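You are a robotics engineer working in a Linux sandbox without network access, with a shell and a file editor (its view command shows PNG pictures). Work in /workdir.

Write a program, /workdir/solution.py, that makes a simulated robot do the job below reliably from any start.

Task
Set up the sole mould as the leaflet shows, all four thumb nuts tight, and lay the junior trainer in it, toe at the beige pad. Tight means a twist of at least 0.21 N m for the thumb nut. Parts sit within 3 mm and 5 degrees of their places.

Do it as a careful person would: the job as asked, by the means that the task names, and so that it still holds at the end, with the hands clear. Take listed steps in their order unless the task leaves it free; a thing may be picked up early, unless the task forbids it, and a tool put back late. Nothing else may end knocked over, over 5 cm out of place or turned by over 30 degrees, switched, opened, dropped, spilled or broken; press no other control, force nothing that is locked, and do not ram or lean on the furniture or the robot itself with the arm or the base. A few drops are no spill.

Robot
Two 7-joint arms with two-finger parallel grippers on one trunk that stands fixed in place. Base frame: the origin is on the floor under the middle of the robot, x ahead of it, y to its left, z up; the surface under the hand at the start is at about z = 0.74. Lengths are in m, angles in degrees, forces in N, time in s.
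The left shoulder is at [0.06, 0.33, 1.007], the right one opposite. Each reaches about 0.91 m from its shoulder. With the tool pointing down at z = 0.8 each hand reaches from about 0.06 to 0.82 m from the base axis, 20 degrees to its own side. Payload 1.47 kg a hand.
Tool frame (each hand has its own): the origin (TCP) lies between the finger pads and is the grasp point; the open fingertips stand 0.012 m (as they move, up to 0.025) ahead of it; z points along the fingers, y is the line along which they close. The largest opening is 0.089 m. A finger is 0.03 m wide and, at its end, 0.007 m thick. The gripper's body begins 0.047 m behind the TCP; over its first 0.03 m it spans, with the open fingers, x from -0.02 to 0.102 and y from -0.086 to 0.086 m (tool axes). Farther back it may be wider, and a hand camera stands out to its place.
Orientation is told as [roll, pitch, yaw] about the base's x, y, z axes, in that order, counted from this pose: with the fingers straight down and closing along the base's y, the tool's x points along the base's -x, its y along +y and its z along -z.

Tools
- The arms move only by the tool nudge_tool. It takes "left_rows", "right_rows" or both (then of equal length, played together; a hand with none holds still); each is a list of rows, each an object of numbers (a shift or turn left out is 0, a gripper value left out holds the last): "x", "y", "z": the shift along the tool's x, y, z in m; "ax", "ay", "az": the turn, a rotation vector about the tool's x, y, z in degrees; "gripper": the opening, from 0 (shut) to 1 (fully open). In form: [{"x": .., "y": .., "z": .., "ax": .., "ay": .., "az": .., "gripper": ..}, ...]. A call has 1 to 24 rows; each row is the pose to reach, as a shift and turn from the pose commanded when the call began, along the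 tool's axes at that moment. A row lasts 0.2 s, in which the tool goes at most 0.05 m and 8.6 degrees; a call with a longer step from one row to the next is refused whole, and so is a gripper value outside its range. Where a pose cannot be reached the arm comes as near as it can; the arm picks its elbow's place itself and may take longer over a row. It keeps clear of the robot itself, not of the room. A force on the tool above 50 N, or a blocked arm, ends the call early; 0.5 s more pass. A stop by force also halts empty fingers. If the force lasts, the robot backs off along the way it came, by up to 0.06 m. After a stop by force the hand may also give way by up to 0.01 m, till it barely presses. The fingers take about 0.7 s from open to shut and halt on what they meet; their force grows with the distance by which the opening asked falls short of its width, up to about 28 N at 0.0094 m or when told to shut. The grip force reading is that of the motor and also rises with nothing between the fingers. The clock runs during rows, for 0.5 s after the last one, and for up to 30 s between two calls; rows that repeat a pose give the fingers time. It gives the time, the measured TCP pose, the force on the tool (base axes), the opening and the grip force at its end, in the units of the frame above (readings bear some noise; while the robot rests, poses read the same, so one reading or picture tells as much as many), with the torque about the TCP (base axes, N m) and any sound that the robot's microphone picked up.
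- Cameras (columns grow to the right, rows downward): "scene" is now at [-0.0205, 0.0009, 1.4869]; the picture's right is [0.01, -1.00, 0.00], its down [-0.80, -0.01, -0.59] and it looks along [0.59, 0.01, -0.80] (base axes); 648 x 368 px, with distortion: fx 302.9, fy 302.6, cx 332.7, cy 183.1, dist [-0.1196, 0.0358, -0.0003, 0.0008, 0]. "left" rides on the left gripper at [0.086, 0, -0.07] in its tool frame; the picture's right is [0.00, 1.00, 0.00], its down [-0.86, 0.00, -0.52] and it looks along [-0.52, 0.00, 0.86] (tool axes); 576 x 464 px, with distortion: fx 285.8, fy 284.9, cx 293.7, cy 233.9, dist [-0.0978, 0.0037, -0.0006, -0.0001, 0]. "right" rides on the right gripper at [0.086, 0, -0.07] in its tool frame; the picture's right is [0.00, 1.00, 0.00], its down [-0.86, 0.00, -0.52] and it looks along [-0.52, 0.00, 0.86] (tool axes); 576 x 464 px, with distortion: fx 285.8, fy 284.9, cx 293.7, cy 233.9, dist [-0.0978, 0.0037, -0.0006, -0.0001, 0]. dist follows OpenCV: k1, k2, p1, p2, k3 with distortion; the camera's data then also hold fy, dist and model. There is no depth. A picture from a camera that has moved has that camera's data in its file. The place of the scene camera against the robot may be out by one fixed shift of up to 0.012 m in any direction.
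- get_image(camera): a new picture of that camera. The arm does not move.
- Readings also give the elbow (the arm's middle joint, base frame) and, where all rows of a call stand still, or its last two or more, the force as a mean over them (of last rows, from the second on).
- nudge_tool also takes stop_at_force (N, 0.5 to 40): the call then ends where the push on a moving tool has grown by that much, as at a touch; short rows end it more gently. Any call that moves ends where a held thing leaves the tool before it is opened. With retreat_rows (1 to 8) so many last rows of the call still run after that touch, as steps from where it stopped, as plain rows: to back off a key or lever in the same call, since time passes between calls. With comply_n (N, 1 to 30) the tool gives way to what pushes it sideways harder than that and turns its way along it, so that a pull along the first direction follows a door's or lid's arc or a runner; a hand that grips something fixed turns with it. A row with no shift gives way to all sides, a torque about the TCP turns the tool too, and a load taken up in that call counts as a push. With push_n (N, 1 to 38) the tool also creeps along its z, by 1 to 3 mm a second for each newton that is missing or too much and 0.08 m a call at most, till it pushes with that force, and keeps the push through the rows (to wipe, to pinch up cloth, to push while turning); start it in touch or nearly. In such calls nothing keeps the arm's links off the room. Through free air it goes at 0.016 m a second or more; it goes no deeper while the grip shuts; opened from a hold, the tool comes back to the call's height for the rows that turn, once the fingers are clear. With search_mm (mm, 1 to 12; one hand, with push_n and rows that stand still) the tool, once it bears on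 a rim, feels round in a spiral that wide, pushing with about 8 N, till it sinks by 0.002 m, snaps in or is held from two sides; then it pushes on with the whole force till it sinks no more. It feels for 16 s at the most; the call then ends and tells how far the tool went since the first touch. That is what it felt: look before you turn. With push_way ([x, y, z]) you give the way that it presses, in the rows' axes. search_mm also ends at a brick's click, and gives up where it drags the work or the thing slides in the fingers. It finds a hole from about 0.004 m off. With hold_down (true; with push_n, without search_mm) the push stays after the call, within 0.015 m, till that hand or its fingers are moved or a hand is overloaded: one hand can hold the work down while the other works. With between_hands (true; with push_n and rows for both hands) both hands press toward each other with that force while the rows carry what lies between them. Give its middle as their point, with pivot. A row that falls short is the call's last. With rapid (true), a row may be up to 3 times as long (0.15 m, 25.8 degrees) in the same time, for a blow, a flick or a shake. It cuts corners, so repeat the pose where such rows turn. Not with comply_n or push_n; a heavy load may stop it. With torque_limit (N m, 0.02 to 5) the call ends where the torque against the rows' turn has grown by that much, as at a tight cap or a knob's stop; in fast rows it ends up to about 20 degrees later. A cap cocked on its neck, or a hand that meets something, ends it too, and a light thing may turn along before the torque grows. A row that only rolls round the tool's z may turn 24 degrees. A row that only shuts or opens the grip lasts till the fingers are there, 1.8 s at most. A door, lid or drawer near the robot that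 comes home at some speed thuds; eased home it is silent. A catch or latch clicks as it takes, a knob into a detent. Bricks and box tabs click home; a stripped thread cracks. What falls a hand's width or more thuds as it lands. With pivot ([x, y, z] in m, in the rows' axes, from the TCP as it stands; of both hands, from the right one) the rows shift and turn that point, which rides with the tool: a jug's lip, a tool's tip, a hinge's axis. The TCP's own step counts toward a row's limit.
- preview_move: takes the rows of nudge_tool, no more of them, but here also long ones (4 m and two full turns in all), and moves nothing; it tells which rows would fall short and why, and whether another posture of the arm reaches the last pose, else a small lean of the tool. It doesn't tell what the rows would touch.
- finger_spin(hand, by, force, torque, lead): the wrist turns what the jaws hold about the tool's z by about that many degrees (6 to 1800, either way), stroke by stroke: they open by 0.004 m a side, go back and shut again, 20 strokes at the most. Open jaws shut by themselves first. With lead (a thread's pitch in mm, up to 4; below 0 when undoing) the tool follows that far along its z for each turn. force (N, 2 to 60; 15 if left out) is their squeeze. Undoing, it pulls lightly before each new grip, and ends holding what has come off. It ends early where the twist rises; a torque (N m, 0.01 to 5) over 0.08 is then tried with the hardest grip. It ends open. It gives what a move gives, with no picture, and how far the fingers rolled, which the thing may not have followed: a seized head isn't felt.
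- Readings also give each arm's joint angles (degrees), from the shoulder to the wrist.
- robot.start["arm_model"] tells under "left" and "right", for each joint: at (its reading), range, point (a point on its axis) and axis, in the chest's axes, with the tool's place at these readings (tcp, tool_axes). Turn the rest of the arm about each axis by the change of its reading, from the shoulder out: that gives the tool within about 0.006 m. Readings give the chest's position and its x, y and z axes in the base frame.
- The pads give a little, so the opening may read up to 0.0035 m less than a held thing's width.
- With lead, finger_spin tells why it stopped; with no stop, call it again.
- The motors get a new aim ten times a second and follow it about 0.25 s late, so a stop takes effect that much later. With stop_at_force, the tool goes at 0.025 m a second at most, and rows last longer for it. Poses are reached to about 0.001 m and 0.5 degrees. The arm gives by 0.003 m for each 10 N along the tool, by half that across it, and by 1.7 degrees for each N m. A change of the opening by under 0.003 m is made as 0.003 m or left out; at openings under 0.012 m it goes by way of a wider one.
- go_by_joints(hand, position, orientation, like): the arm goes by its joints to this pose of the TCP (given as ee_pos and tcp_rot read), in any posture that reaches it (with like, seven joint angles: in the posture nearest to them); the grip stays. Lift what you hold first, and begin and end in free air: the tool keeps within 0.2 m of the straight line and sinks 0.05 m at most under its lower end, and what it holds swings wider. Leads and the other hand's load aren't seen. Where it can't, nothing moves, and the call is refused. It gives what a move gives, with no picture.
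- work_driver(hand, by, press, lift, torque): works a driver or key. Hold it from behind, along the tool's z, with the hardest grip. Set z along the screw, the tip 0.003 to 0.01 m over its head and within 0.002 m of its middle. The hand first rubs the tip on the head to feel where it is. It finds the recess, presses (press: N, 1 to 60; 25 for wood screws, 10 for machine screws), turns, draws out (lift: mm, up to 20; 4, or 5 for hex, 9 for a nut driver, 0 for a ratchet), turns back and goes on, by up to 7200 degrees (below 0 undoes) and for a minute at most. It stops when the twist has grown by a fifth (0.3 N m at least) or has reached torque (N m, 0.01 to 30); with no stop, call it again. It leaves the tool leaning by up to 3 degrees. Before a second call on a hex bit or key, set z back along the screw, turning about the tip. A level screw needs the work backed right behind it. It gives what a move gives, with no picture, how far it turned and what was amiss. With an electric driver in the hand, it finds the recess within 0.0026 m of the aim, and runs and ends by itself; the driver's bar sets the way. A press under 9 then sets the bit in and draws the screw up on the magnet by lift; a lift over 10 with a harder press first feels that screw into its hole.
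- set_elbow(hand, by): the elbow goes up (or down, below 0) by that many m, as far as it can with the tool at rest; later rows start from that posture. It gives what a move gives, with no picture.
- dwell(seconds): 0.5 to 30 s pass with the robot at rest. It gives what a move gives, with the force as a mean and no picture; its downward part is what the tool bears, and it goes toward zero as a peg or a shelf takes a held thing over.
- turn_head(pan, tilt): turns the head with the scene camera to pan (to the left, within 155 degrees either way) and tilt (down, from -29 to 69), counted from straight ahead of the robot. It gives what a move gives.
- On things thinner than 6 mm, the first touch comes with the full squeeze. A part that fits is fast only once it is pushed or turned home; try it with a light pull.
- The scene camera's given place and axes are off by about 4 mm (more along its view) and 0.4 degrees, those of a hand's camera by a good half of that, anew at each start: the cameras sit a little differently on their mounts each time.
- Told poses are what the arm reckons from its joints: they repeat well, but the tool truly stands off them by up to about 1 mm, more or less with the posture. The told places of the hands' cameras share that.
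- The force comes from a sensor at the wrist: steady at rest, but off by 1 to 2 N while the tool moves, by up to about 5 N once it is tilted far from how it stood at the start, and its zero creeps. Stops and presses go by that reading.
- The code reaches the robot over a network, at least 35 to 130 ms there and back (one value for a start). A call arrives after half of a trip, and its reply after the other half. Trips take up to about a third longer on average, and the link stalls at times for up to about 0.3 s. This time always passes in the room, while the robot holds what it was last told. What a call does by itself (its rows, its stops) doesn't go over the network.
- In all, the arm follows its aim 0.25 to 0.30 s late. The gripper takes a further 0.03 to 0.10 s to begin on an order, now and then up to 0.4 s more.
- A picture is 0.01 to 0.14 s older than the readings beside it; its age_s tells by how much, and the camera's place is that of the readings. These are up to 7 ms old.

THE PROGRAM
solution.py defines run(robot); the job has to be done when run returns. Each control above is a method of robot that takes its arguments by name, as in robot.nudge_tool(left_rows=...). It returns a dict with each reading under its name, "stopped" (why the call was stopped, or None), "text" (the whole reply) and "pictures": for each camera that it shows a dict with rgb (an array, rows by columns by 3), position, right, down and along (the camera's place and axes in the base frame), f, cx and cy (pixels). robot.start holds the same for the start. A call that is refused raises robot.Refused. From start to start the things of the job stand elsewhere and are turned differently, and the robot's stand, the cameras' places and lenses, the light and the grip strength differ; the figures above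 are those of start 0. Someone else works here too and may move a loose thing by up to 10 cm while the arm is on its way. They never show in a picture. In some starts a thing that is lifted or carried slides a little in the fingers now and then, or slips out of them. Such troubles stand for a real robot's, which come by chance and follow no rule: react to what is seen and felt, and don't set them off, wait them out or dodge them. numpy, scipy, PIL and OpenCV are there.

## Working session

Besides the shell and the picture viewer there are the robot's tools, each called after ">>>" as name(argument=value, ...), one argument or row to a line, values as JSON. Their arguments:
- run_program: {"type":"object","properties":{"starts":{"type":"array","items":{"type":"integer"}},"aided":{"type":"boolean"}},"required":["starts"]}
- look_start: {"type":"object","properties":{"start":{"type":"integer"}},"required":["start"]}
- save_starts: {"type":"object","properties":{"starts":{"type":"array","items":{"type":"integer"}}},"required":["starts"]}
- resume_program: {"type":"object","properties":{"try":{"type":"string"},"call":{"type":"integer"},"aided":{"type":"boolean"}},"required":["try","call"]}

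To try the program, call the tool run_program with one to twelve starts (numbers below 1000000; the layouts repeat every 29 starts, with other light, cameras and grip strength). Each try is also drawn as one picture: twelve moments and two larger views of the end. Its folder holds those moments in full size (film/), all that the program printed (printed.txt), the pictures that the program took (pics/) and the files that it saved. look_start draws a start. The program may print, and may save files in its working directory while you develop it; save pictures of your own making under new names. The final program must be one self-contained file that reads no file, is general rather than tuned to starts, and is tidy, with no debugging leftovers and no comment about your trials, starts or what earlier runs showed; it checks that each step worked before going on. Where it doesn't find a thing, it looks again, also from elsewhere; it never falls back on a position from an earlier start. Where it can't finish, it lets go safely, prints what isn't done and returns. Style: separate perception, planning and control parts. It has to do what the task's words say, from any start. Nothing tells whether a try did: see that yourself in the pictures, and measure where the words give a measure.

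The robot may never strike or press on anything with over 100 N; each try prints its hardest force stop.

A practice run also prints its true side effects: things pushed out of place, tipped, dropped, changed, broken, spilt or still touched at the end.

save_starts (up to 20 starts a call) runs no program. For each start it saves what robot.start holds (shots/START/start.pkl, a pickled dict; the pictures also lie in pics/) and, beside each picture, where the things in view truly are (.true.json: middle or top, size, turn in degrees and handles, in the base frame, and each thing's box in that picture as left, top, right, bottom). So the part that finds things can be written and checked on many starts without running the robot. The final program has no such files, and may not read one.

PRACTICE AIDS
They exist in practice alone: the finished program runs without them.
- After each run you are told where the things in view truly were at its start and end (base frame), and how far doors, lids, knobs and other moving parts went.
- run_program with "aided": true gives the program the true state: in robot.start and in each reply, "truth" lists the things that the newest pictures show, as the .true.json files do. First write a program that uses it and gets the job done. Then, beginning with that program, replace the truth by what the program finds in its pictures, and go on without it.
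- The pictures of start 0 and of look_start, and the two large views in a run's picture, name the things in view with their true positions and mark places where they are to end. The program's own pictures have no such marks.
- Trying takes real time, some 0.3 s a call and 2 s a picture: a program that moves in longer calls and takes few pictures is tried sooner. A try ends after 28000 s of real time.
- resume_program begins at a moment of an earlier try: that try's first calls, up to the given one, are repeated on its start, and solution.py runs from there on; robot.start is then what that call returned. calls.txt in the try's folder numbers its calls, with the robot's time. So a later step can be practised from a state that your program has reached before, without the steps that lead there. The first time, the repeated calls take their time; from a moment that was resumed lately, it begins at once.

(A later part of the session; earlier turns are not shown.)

View /workdir/tmp/a.png

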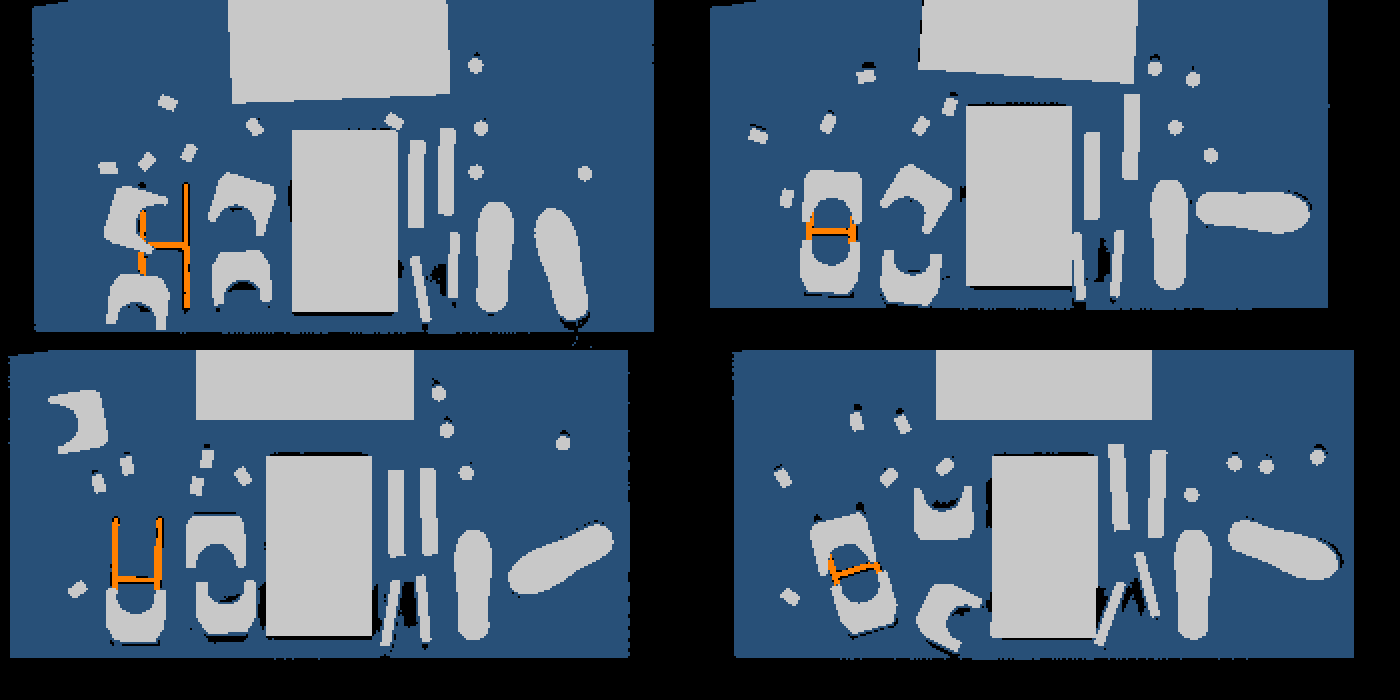

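```bash
cd /workdir; ls dev dev/parts; wc -l dev/parts/*.py; cat dev/build.py
```

```text
dev:
ba.py
build.py
colours.py
exp1.py
exp2.py
fitbase.py
fitparts.py
fitpins.py
lib0.py
lib1.py
mont.py
orth.py
parts
sol.py
t1.py
t2.py
t3.py
t4.py
t_det.py
t_shoe.py
truth.py
up.py

dev/parts:
a_geometry.py
b_models.py
c_perception.py
d_kin.py
e_planner.py
f_control.py
  102 dev/parts/a_geometry.py
  299 dev/parts/b_models.py
  452 dev/parts/c_perception.py
   77 dev/parts/d_kin.py
  224 dev/parts/e_planner.py
   61 dev/parts/f_control.py
 1215 total
import glob,sys
src=''.join(open(f).read() for f in sorted(glob.glob('/workdir/dev/parts/*.py')))
open('/workdir/dev/sol.py','w').write(src.rstrip()+'\n')
if len(sys.argv)>1:
    extra=''.join('\n\n'+open('/workdir/dev/'+f).read() for f in sys.argv[1:] if f!='final')
    open('/workdir/solution.py','w').write(src.rstrip()+'\n'+extra)
```

```bash
cd /workdir; cat dev/parts/a_geometry.py dev/parts/b_models.py
```

```text
"""Set up the sole mould in the leaflet's order and lay the junior trainer in it.

The file has five parts: geometry, models of the things, perception, planning and control,
followed by the job itself. Poses are 4 x 4 matrices in the robot's base frame, lengths are
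in metres (millimetres in the drawings of the parts) and angles in degrees.
"""
import itertools
from dataclasses import dataclass, field
from functools import cache, cached_property

import cv2
import numpy as np
from scipy.interpolate import CubicSpline
from scipy.spatial.transform import Rotation

# ======================================================================================
# Geometry
# ======================================================================================

MM = 0.001
UP = np.array([0.0, 0.0, 1.0])
TABLE_Z = 0.74
HANDS = ("left", "right")
HAND_DOWN = np.diag([-1.0, 1.0, -1.0])


def turn(vector):
    """Rotation matrix of a rotation vector in degrees."""
    return Rotation.from_rotvec(np.asarray(vector, float), degrees=True).as_matrix()


def turn_vector(matrix):
    return Rotation.from_matrix(matrix[..., :3, :3]).as_rotvec(degrees=True)


def make_pose(position=(0, 0, 0), rotation=np.eye(3)):
    pose = np.eye(4)
    pose[:3, :3], pose[:3, 3] = rotation, position
    return pose


def flat_pose(x, y, z, yaw=0.0):
    return make_pose((x, y, z), turn(UP * yaw))


def inverse(pose):
    return make_pose(-pose[:3, :3].T @ pose[:3, 3], pose[:3, :3].T)


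def apply(pose, points):
    return np.asarray(points) @ pose[:3, :3].T + pose[:3, 3]


def shifted(pose, shift):
    return make_pose(pose[:3, 3] + shift, pose[:3, :3])


def raised(pose, height):
    return shifted(pose, UP * height)


def yaw_of(pose):
    return np.degrees(np.arctan2(pose[1, 0], pose[0, 0]))


def tilt_of(pose):
    return np.degrees(np.arccos(np.clip(pose[2, 2], -1, 1)))


def wrap(angle):
    return (angle + 180) % 360 - 180


def unit(vector):
    return vector / np.maximum(np.linalg.norm(vector, axis=-1, keepdims=True), 1e-12)


def gap(first, second):
    """Distance and angle between two poses."""
    return (np.linalg.norm(first[:3, 3] - second[:3, 3]),
            np.linalg.norm(turn_vector(inverse(first) @ second)))


def blend(first, second, share):
    """The pose that lies this share of the way from the first to the second."""
    step = inverse(first) @ second
    return first @ make_pose(step[:3, 3] * share, turn(turn_vector(step) * share))


def at_height(points, z):
    return np.column_stack([points, np.full(len(points), z)])


def sample(image, pixels, interpolation=cv2.INTER_LINEAR):
    """The image's values at an array of (column, row) places; zero outside it."""
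    flat = np.clip(pixels, -9, 9999).astype(np.float32).reshape(-1, 2)
    count = len(flat)
    grid = np.vstack([flat, np.zeros((512 - count % 512, 2), np.float32)]).reshape(-1, 512, 2)
    values = cv2.remap(image, grid, None, interpolation).reshape((-1,) + image.shape[2:])
    return values[:count].reshape(pixels.shape[:-1] + image.shape[2:])


# ======================================================================================
# Models: the parts, the mould and the gripper
# ======================================================================================


def circle(x, y, radius):
    angle = np.linspace(0, 2 * np.pi, 24, endpoint=False)
    return np.column_stack([x + radius * np.cos(angle), y + radius * np.sin(angle)])


def rounded(corners, radius):
    """A polygon with its corners rounded off."""
    corners, points = np.asarray(corners, float), []
    for before, corner, after in zip(np.roll(corners, 1, 0), corners, np.roll(corners, -1, 0)):
        start, end = corner + unit(before - corner) * radius, corner + unit(after - corner) * radius
        if unit(corner - before) @ unit(after - corner) > 0.9:
            points.append(corner)
        else:
            points += [start, 0.3 * (start + end) + 0.4 * corner, end]
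    return np.array(points)


def oblong(x, y, width, length, radius=0.5):
    return rounded(np.array([(-1, -1), (1, -1), (1, 1), (-1, 1)]) * (width / 2, length / 2) + (x, y), radius)


def mirrored(half):
    """The closed outline of a symmetric shape, from its half at positive x."""
    half = np.asarray(half, float)
    return np.vstack([half, half[half[:, 0] > 0][::-1] * (-1, 1)])


def quarter(radii):
    """A smooth quarter curve from +y to +x, given by its radii at even angles."""
    angle = np.linspace(0, np.pi / 2, 19)
    radius = CubicSpline(np.linspace(0, np.pi / 2, len(radii)), radii)(angle)
    return np.column_stack([radius * np.sin(angle), radius * np.cos(angle)])


def horseshoe(bay, back_x, side_y, mouth_x):
    """Outline of an end pad or a clamp plate, with its back toward +y."""
    half = np.vstack([quarter(bay) - (0, 45), [(mouth_x, -51), (58, -51), (58, side_y), (back_x, 51)]])
    return rounded(mirrored(half), 2.8)


def sole_outline():
    side = [(29.7, -70), (29.5, -55), (29.7, -40), (30.3, -25), (31.9, -10), (33.9, 5), (35.2, 20),
            (36.1, 35), (36.3, 50), (36.1, 60)]
    heel = quarter([24.5, 24.8, 25.5, 26.6, 27.9, 29.0, 29.7]) * (1, -1) - (0, 85)
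    toe = quarter([38.7, 39.9, 39.9, 38.7, 37.2, 35.8, 34.9, 34.3, 34.5, 35.1])[::-1] + (0, 70)
    return mirrored(np.vstack([heel, side, toe]))


def oval(y, half_width, half_length, power=2.7):
    ring = circle(0, 0, 1)
    ring = np.vstack([ring, ring @ turn(UP * 7.5)[:2, :2].T])
    ring = ring[np.argsort(np.arctan2(ring[:, 1], ring[:, 0]))]
    ring /= (np.abs(ring) ** power).sum(1, keepdims=True) ** (1 / power)
    return ring * (half_width, half_length) + (0, y)


def along_outline(outline, z, spacing):
    """Evenly spaced rows of (point, tangent) round a closed outline, from mm into metres."""
    closed = np.vstack([outline, outline[:1]])
    length = np.r_[0, np.cumsum(np.linalg.norm(np.diff(closed, axis=0), axis=1))]
    count = max(10, int(length[-1] / spacing))
    where = (np.arange(count) + 0.5) * length[-1] / count

    def point(distance):
        return np.column_stack([np.interp(distance % length[-1], length, closed[:, k]) for k in (0, 1)])

    tangent = unit(point(where + 0.6) - point(where - 0.6))
    return np.hstack([at_height(point(where), z) * MM, at_height(tangent, 0)])


def inside_outline(outline, holes, spacing, margin):
    """Grid points (mm) that lie at least the margin inside the outline and outside the holes."""
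    def depth(polygon, point):
        return cv2.pointPolygonTest(polygon.astype(np.float32), point, True)

    xs, ys = (np.arange(-count, count + 1) * spacing for count in np.abs(outline).max(0) // spacing)
    return np.array([point for point in itertools.product(xs.tolist(), ys.tolist())
                     if depth(outline, point) >= margin and all(depth(h, point) <= -margin for h in holes)])


@dataclass(frozen=True)
class Site:
    """Where the fingers may take a thing, in mm: they close on (x, y) along the heading."""
    x: float
    y: float
    heading: float
    span: float             # the material between them is no wider than this
    low: float              # their tips stay this far above the thing's underside
    handicap: float = 0.0


FAR = 50.0      # distances beyond this many mm are not told apart


@dataclass(eq=False)
class Shape:
    """A kind of thing, drawn in mm with the origin under its middle and +y toward the mould's toe."""
    name: str
    colour: str
    height: float
    outline: np.ndarray                         # of the top face
    holes: list = field(default_factory=list)
    marks: list = field(default_factory=list)   # further visible outlines, as (outline, z)
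    bulk: list = None                           # what it fills, as (outline, top), if not a prism
    symmetry: int = 1                           # turns that leave it alike; 0 for a round thing
    sites: list = field(default_factory=list)
    tilts: bool = False                         # may rest askew on the rails

    def __post_init__(self):
        self.top = self.height * MM
        self.bulk = self.bulk or [(self.outline, self.height)]
        self.radius = np.linalg.norm(self.outline, axis=1).max() * MM
        self.extent = max(np.linalg.norm(outline, axis=1).max() for outline, _ in self.bulk) * MM
        spacing = np.clip(self.radius / MM / 22, 1.5, 5.0)
        rims = [along_outline(self.outline, self.height, spacing)]
        rims += [along_outline(hole, self.height, spacing * 0.6) for hole in self.holes]
        self.rim_count = len(rims[0])
        self.edges = np.vstack(rims + [along_outline(line, z, spacing * 0.6) for line, z in self.marks])
        self.foot = along_outline(self.bulk[0][0], 0, spacing)
        self.face = at_height(inside_outline(self.outline, self.holes, 1.8 * spacing, 2.0), self.height) * MM

    def alike(self, pose):
        """All poses in which the thing looks as it does in this one."""
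        count = self.symmetry or 24
        return [pose @ flat_pose(0, 0, 0, 360 * k / count) for k in range(count)]

    def edges_from(self, eye, aloft=False):
        """The edges for an eye in its own frame; a small thing in the air shows its lower rim too."""
        if not aloft or self.extent > 0.03:
            return self.edges
        facing = (unit(eye - self.foot[:, :3]) * np.cross(self.foot[:, 3:], UP)).sum(1)
        return np.vstack([self.edges, self.foot[facing > 0.25]])

    @cached_property
    def nearness(self):
        """For each top of the bulk, a map in mm of how much nearer than FAR its outlines are."""
        half, maps = int(self.extent / MM + FAR), {}
        for outline, top in self.bulk:
            outside = maps.setdefault(top, np.ones((2 * half + 1, 2 * half + 1), np.uint8))
            cv2.fillPoly(outside, [np.round((outline + half) * 16).astype(np.int32)], 0, shift=4)
        return {top: np.maximum(FAR - cv2.distanceTransform(outside, cv2.DIST_L2, 5), 0)
                for top, outside in maps.items()}

    def room(self, points):
        """How far (mm) points in its own frame are from it; room above it counts threefold."""
        local, room = points / MM, np.full(points.shape[:-1], FAR)
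        for top, nearness in self.nearness.items():
            beside = FAR - sample(nearness, local[..., :2] + len(nearness) // 2)
            room = np.minimum(room, np.maximum(beside, 3 * (local[..., 2] - top)))
        return room


class Lasted(Shape):
    """A shoe, known by the pale last in it: where the last's side is in view, the collar bounds it."""

    def edges_from(self, eye, aloft=False):
        edges = self.edges.copy()
        rim = edges[:self.rim_count]
        side = (rim[:, :3] - rim[:, :3].mean(0)) * 0.052 - UP * 0.0065
        facing = ((eye - rim[:, :3]) * np.cross(side, rim[:, 3:])).sum(1) > 0
        rim[facing, :3] += side[facing]
        return edges


def horseshoe_sites(back, lows):
    """From the back to the bay, or else by one of the two horns."""
    return [Site(x, back * y, heading, span, low, handicap + 0.8 * (low - lows[0]))
            for x, y, heading, span, handicap in ((0, 20, 90, 75, 0), (-50, -44, 0, 40, 12), (50, -44, 0, 40, 12))
            for low in lows]


HEEL_BAY = np.array([41.0, 41.05, 41.1, 41.15, 41.1, 40.8, 40.1, 39.1, 38.0, 37.4])
TOE_BAY = np.array([40.6, 41.6, 42.05, 41.7, 41.0, 40.3, 39.9, 39.9, 40.5, 41.7])
HEEL_HOLES = [circle(x, -27, 4.8) for x in (-30, 30)]
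TOE_HOLES = [circle(x, 25, 4.8) for x in (-37, 37)]
KEYHOLE = mirrored([(0, -41.3), (3.6, -40.3), (6.3, -37.6), (7.2, -34), (6.3, -30.4), (4, -28), (4, -12)])
TRAINER_SOLE = mirrored([(0, -114), (18, -110), (31, -95), (33, -70), (33, -25), (39, 15), (41, 50),
                         (36, 80), (22, 104), (0, 114)])

SOLE_PAD = Shape("sole pad", "brown", 10, sole_outline(), [circle(0, y, 3.6) for y in (-75, 50)],
                 sites=[Site(0, -42, 0, 80, 1.5), Site(0, -15, 0, 80, 1.5, 1), Site(0, 45, 0, 80, 1.5, 2)])
BLOCK = Shape("wall block", "steel", 24, oblong(0, 0, 22, 34, 2), [circle(0, 0, 3.4)], symmetry=2,
              sites=[Site(0, 0, 0, 40, 12), Site(0, 0, 90, 40, 12, 1)])
COVER = Shape("slotted cover", "steel", 9, oblong(0, 0, 30, 172, 3),
              [circle(0, -75, 3.6), circle(0, 75, 3.6), oblong(0, 0, 13.8, 119.8, 5)], symmetry=2,
              sites=[Site(0, y, 0, 40, 1.5, abs(y) / 12) for y in (0, -20, 20, -40, 40)])
SIDE_PAD = Shape("yellow side pad", "yellow", 50, oblong(0, 0, 18, 132, 4),
                 [circle(0, y, 3.6) for y in (-45, 45)], symmetry=2,
                 sites=[Site(0, y, 0, 40, 35, abs(y) / 15) for y in (0, -20, 20, -40, 40)])
TOE_PAD = Shape("beige toe pad", "beige", 42, horseshoe(TOE_BAY, 47.3, 33, 42.7), TOE_HOLES,
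                sites=horseshoe_sites(1, [24]))
HEEL_PAD = Shape("grey heel pad", "grey", 42, horseshoe(HEEL_BAY, 40, 21, 37.4) * (1, -1), HEEL_HOLES,
                 sites=horseshoe_sites(-1, [24]))
TOE_PLATE = Shape("toe clamp plate", "steel", 6, horseshoe(TOE_BAY + 2, 47.3, 33, 44.7),
                  TOE_HOLES + [oblong(0, 26, 8.8, 28, 4.3)], sites=horseshoe_sites(1, [0.8, 1.8, 2.8]), tilts=True)
HEEL_PLATE = Shape("heel clamp plate", "steel", 6, horseshoe(HEEL_BAY + 2, 40, 21, 39.4) * (1, -1),
                   HEEL_HOLES + [KEYHOLE], sites=horseshoe_sites(-1, [0.8, 1.8, 2.8]), tilts=True)
NUT = Shape("thumb nut", "brass", 18, circle(0, 0, 13.75), [circle(0, 0, 4.15)], symmetry=0,
            sites=[Site(0, 0, 0, 40, 4)])
TRAINER = Lasted("junior trainer", "last", 101, oval(-57.9, 16.5, 36.8), marks=[(circle(0, -71, 7.5), 101)],
                 bulk=[(TRAINER_SOLE, 52), (oval(-25, 29, 85), 72), (oval(-52, 23, 50), 101)],
                 sites=[Site(0, -40, 0, 60, 76)])
LEAFLET_SLOPE = 54.0

MOULD_TOP = 16
STUDS = [(-37, 146), (37, 146), (-30, -148), (30, -148)]
PINS = ([(0, 50, 25), (0, -75, 25)]
        + [(x, y, 33) for x in (-54, 54) for y in (-45, 45)]
        + [(x, y, 52) for x in (-81, 81) for y in (-75, 75)])
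STUD_TOP = 80
RACKS = [oblong(x, 0, 32.2, 130.4) for x in (-81, 81)]
POCKETS = [(x, y) for x in (-81, 81) for y in (42, 0, -42)]
BOLTS = [circle(x, y, 9.4) for x in (-88, 88) for y in (-162, 162)]
MOULD = Shape("mould base", "dark", MOULD_TOP, oblong(0, 0, 209.7, 359.7),
              marks=([(rack, 26) for rack in RACKS] + [(bolt, 18.6) for bolt in BOLTS]
                     + [(oblong(x, y, 23.8, 36), 26) for x, y in POCKETS]
                     + [(circle(x, y, 1.8), z) for x, y, z in PINS]
                     + [(circle(x, y, 2.9), STUD_TOP) for x, y in STUDS]),
              bulk=([(oblong(0, 0, 210, 360), MOULD_TOP)] + [(rack, 26) for rack in RACKS]
                    + [(bolt, 25) for bolt in BOLTS] + [(circle(x, y, 3), z) for x, y, z in PINS]
                    + [(circle(x, y, 4), STUD_TOP) for x, y in STUDS]))

NUT_DOWN = 64           # a tight nut's underside
THREAD_START = 73       # where a nut rests before it is turned
THREAD_PITCH = 1.25 * MM


@dataclass(eq=False)
class Seat:
    """Where a thing belongs in the mould's frame, and how far above that its guides begin."""
    shape: Shape
    pose: np.ndarray
    entry: float = 0.0


def seats(shape, places, z, guide_top):
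    return [Seat(shape, flat_pose(x * MM, y * MM, z * MM), (guide_top - z) * MM) for x, y in places]


MOULD_STEPS = [
    seats(SOLE_PAD, [(0, 0)], 16, 26),
    seats(BLOCK, POCKETS, 16, 26),
    seats(COVER, [(-81, 0), (81, 0)], 40, 52),
    seats(SIDE_PAD, [(-54, 0), (54, 0)], 16, 33),
    seats(TOE_PAD, [(0, 121)], 16, STUD_TOP), seats(HEEL_PAD, [(0, -121)], 16, STUD_TOP),
    seats(TOE_PLATE, [(0, 121)], 58, STUD_TOP), seats(HEEL_PLATE, [(0, -121)], 58, STUD_TOP),
]
NUT_SEATS = seats(NUT, STUDS, THREAD_START, STUD_TOP)
TRAINER_SEATS = seats(TRAINER, [(0, 0)], 26, 66)
STOCK = {SOLE_PAD: 1, SIDE_PAD: 2, NUT: 4, TRAINER: 1, TOE_PAD: 1, HEEL_PAD: 1,
         TOE_PLATE: 1, HEEL_PLATE: 1, COVER: 2, BLOCK: 6}

FULL_OPENING = 0.0887
CAMERA_PLACE = np.array([0.086, 0.0, -0.07])
CAMERA_PITCH = 31.0


def fingertip(opening):
    """How far the fingertips stand ahead of the TCP; they swing forward as they close."""
    return np.interp(opening / MM, [0, 8, 22, 36, 53.3, 70.7, 88.7],
                     [24.6, 25.2, 25.3, 24.7, 22.5, 18.5, 12.5]) * MM


def finger_boxes(opening):
    """Both fingers and their links as (low corner, high corner) in the tool frame."""
    inner, tip = opening / MM / 2, fingertip(opening) / MM
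    boxes = np.array([[(-15, inner, tip - 18), (15, inner + 7, tip)],
                      [(-15, inner, tip - 39), (15, inner + 12, tip - 18)],
                      [(-16, inner - 2, tip - 56), (16, inner + 16, tip - 38)],
                      [(-14, inner, -60), (14, inner + 42, tip - 53)]]) * MM
    return np.vstack([boxes, np.sort(boxes * (1, -1, 1), axis=1)])


BODY_BOXES = np.array([[(-20, -55, -77), (38, 55, -50)],
                       [(-42, -60, -160), (42, 60, -72)],
                       [(62, -25, -120), (102, 25, -47)],
                       [(-55, -55, -290), (55, 55, -160)]]) * MM


@cache
def skin(opening_mm):
    """Points all over the fingers at this opening, or over the gripper's body if it is None."""
    boxes, spacing = (BODY_BOXES, 9 * MM) if opening_mm is None else (finger_boxes(opening_mm * MM), 4 * MM)
    points = []
    for low, high in boxes:
        grid = np.stack(np.meshgrid(*(np.linspace(a, b, int((b - a) / spacing) + 2) for a, b in zip(low, high))), -1)
        points.append(grid[((grid == low) | (grid == high)).any(-1)])
    return np.vstack(points)


def gripper_points(opening):
    return np.vstack([skin(round(min(opening, FULL_OPENING) / MM)), skin(None)])
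```

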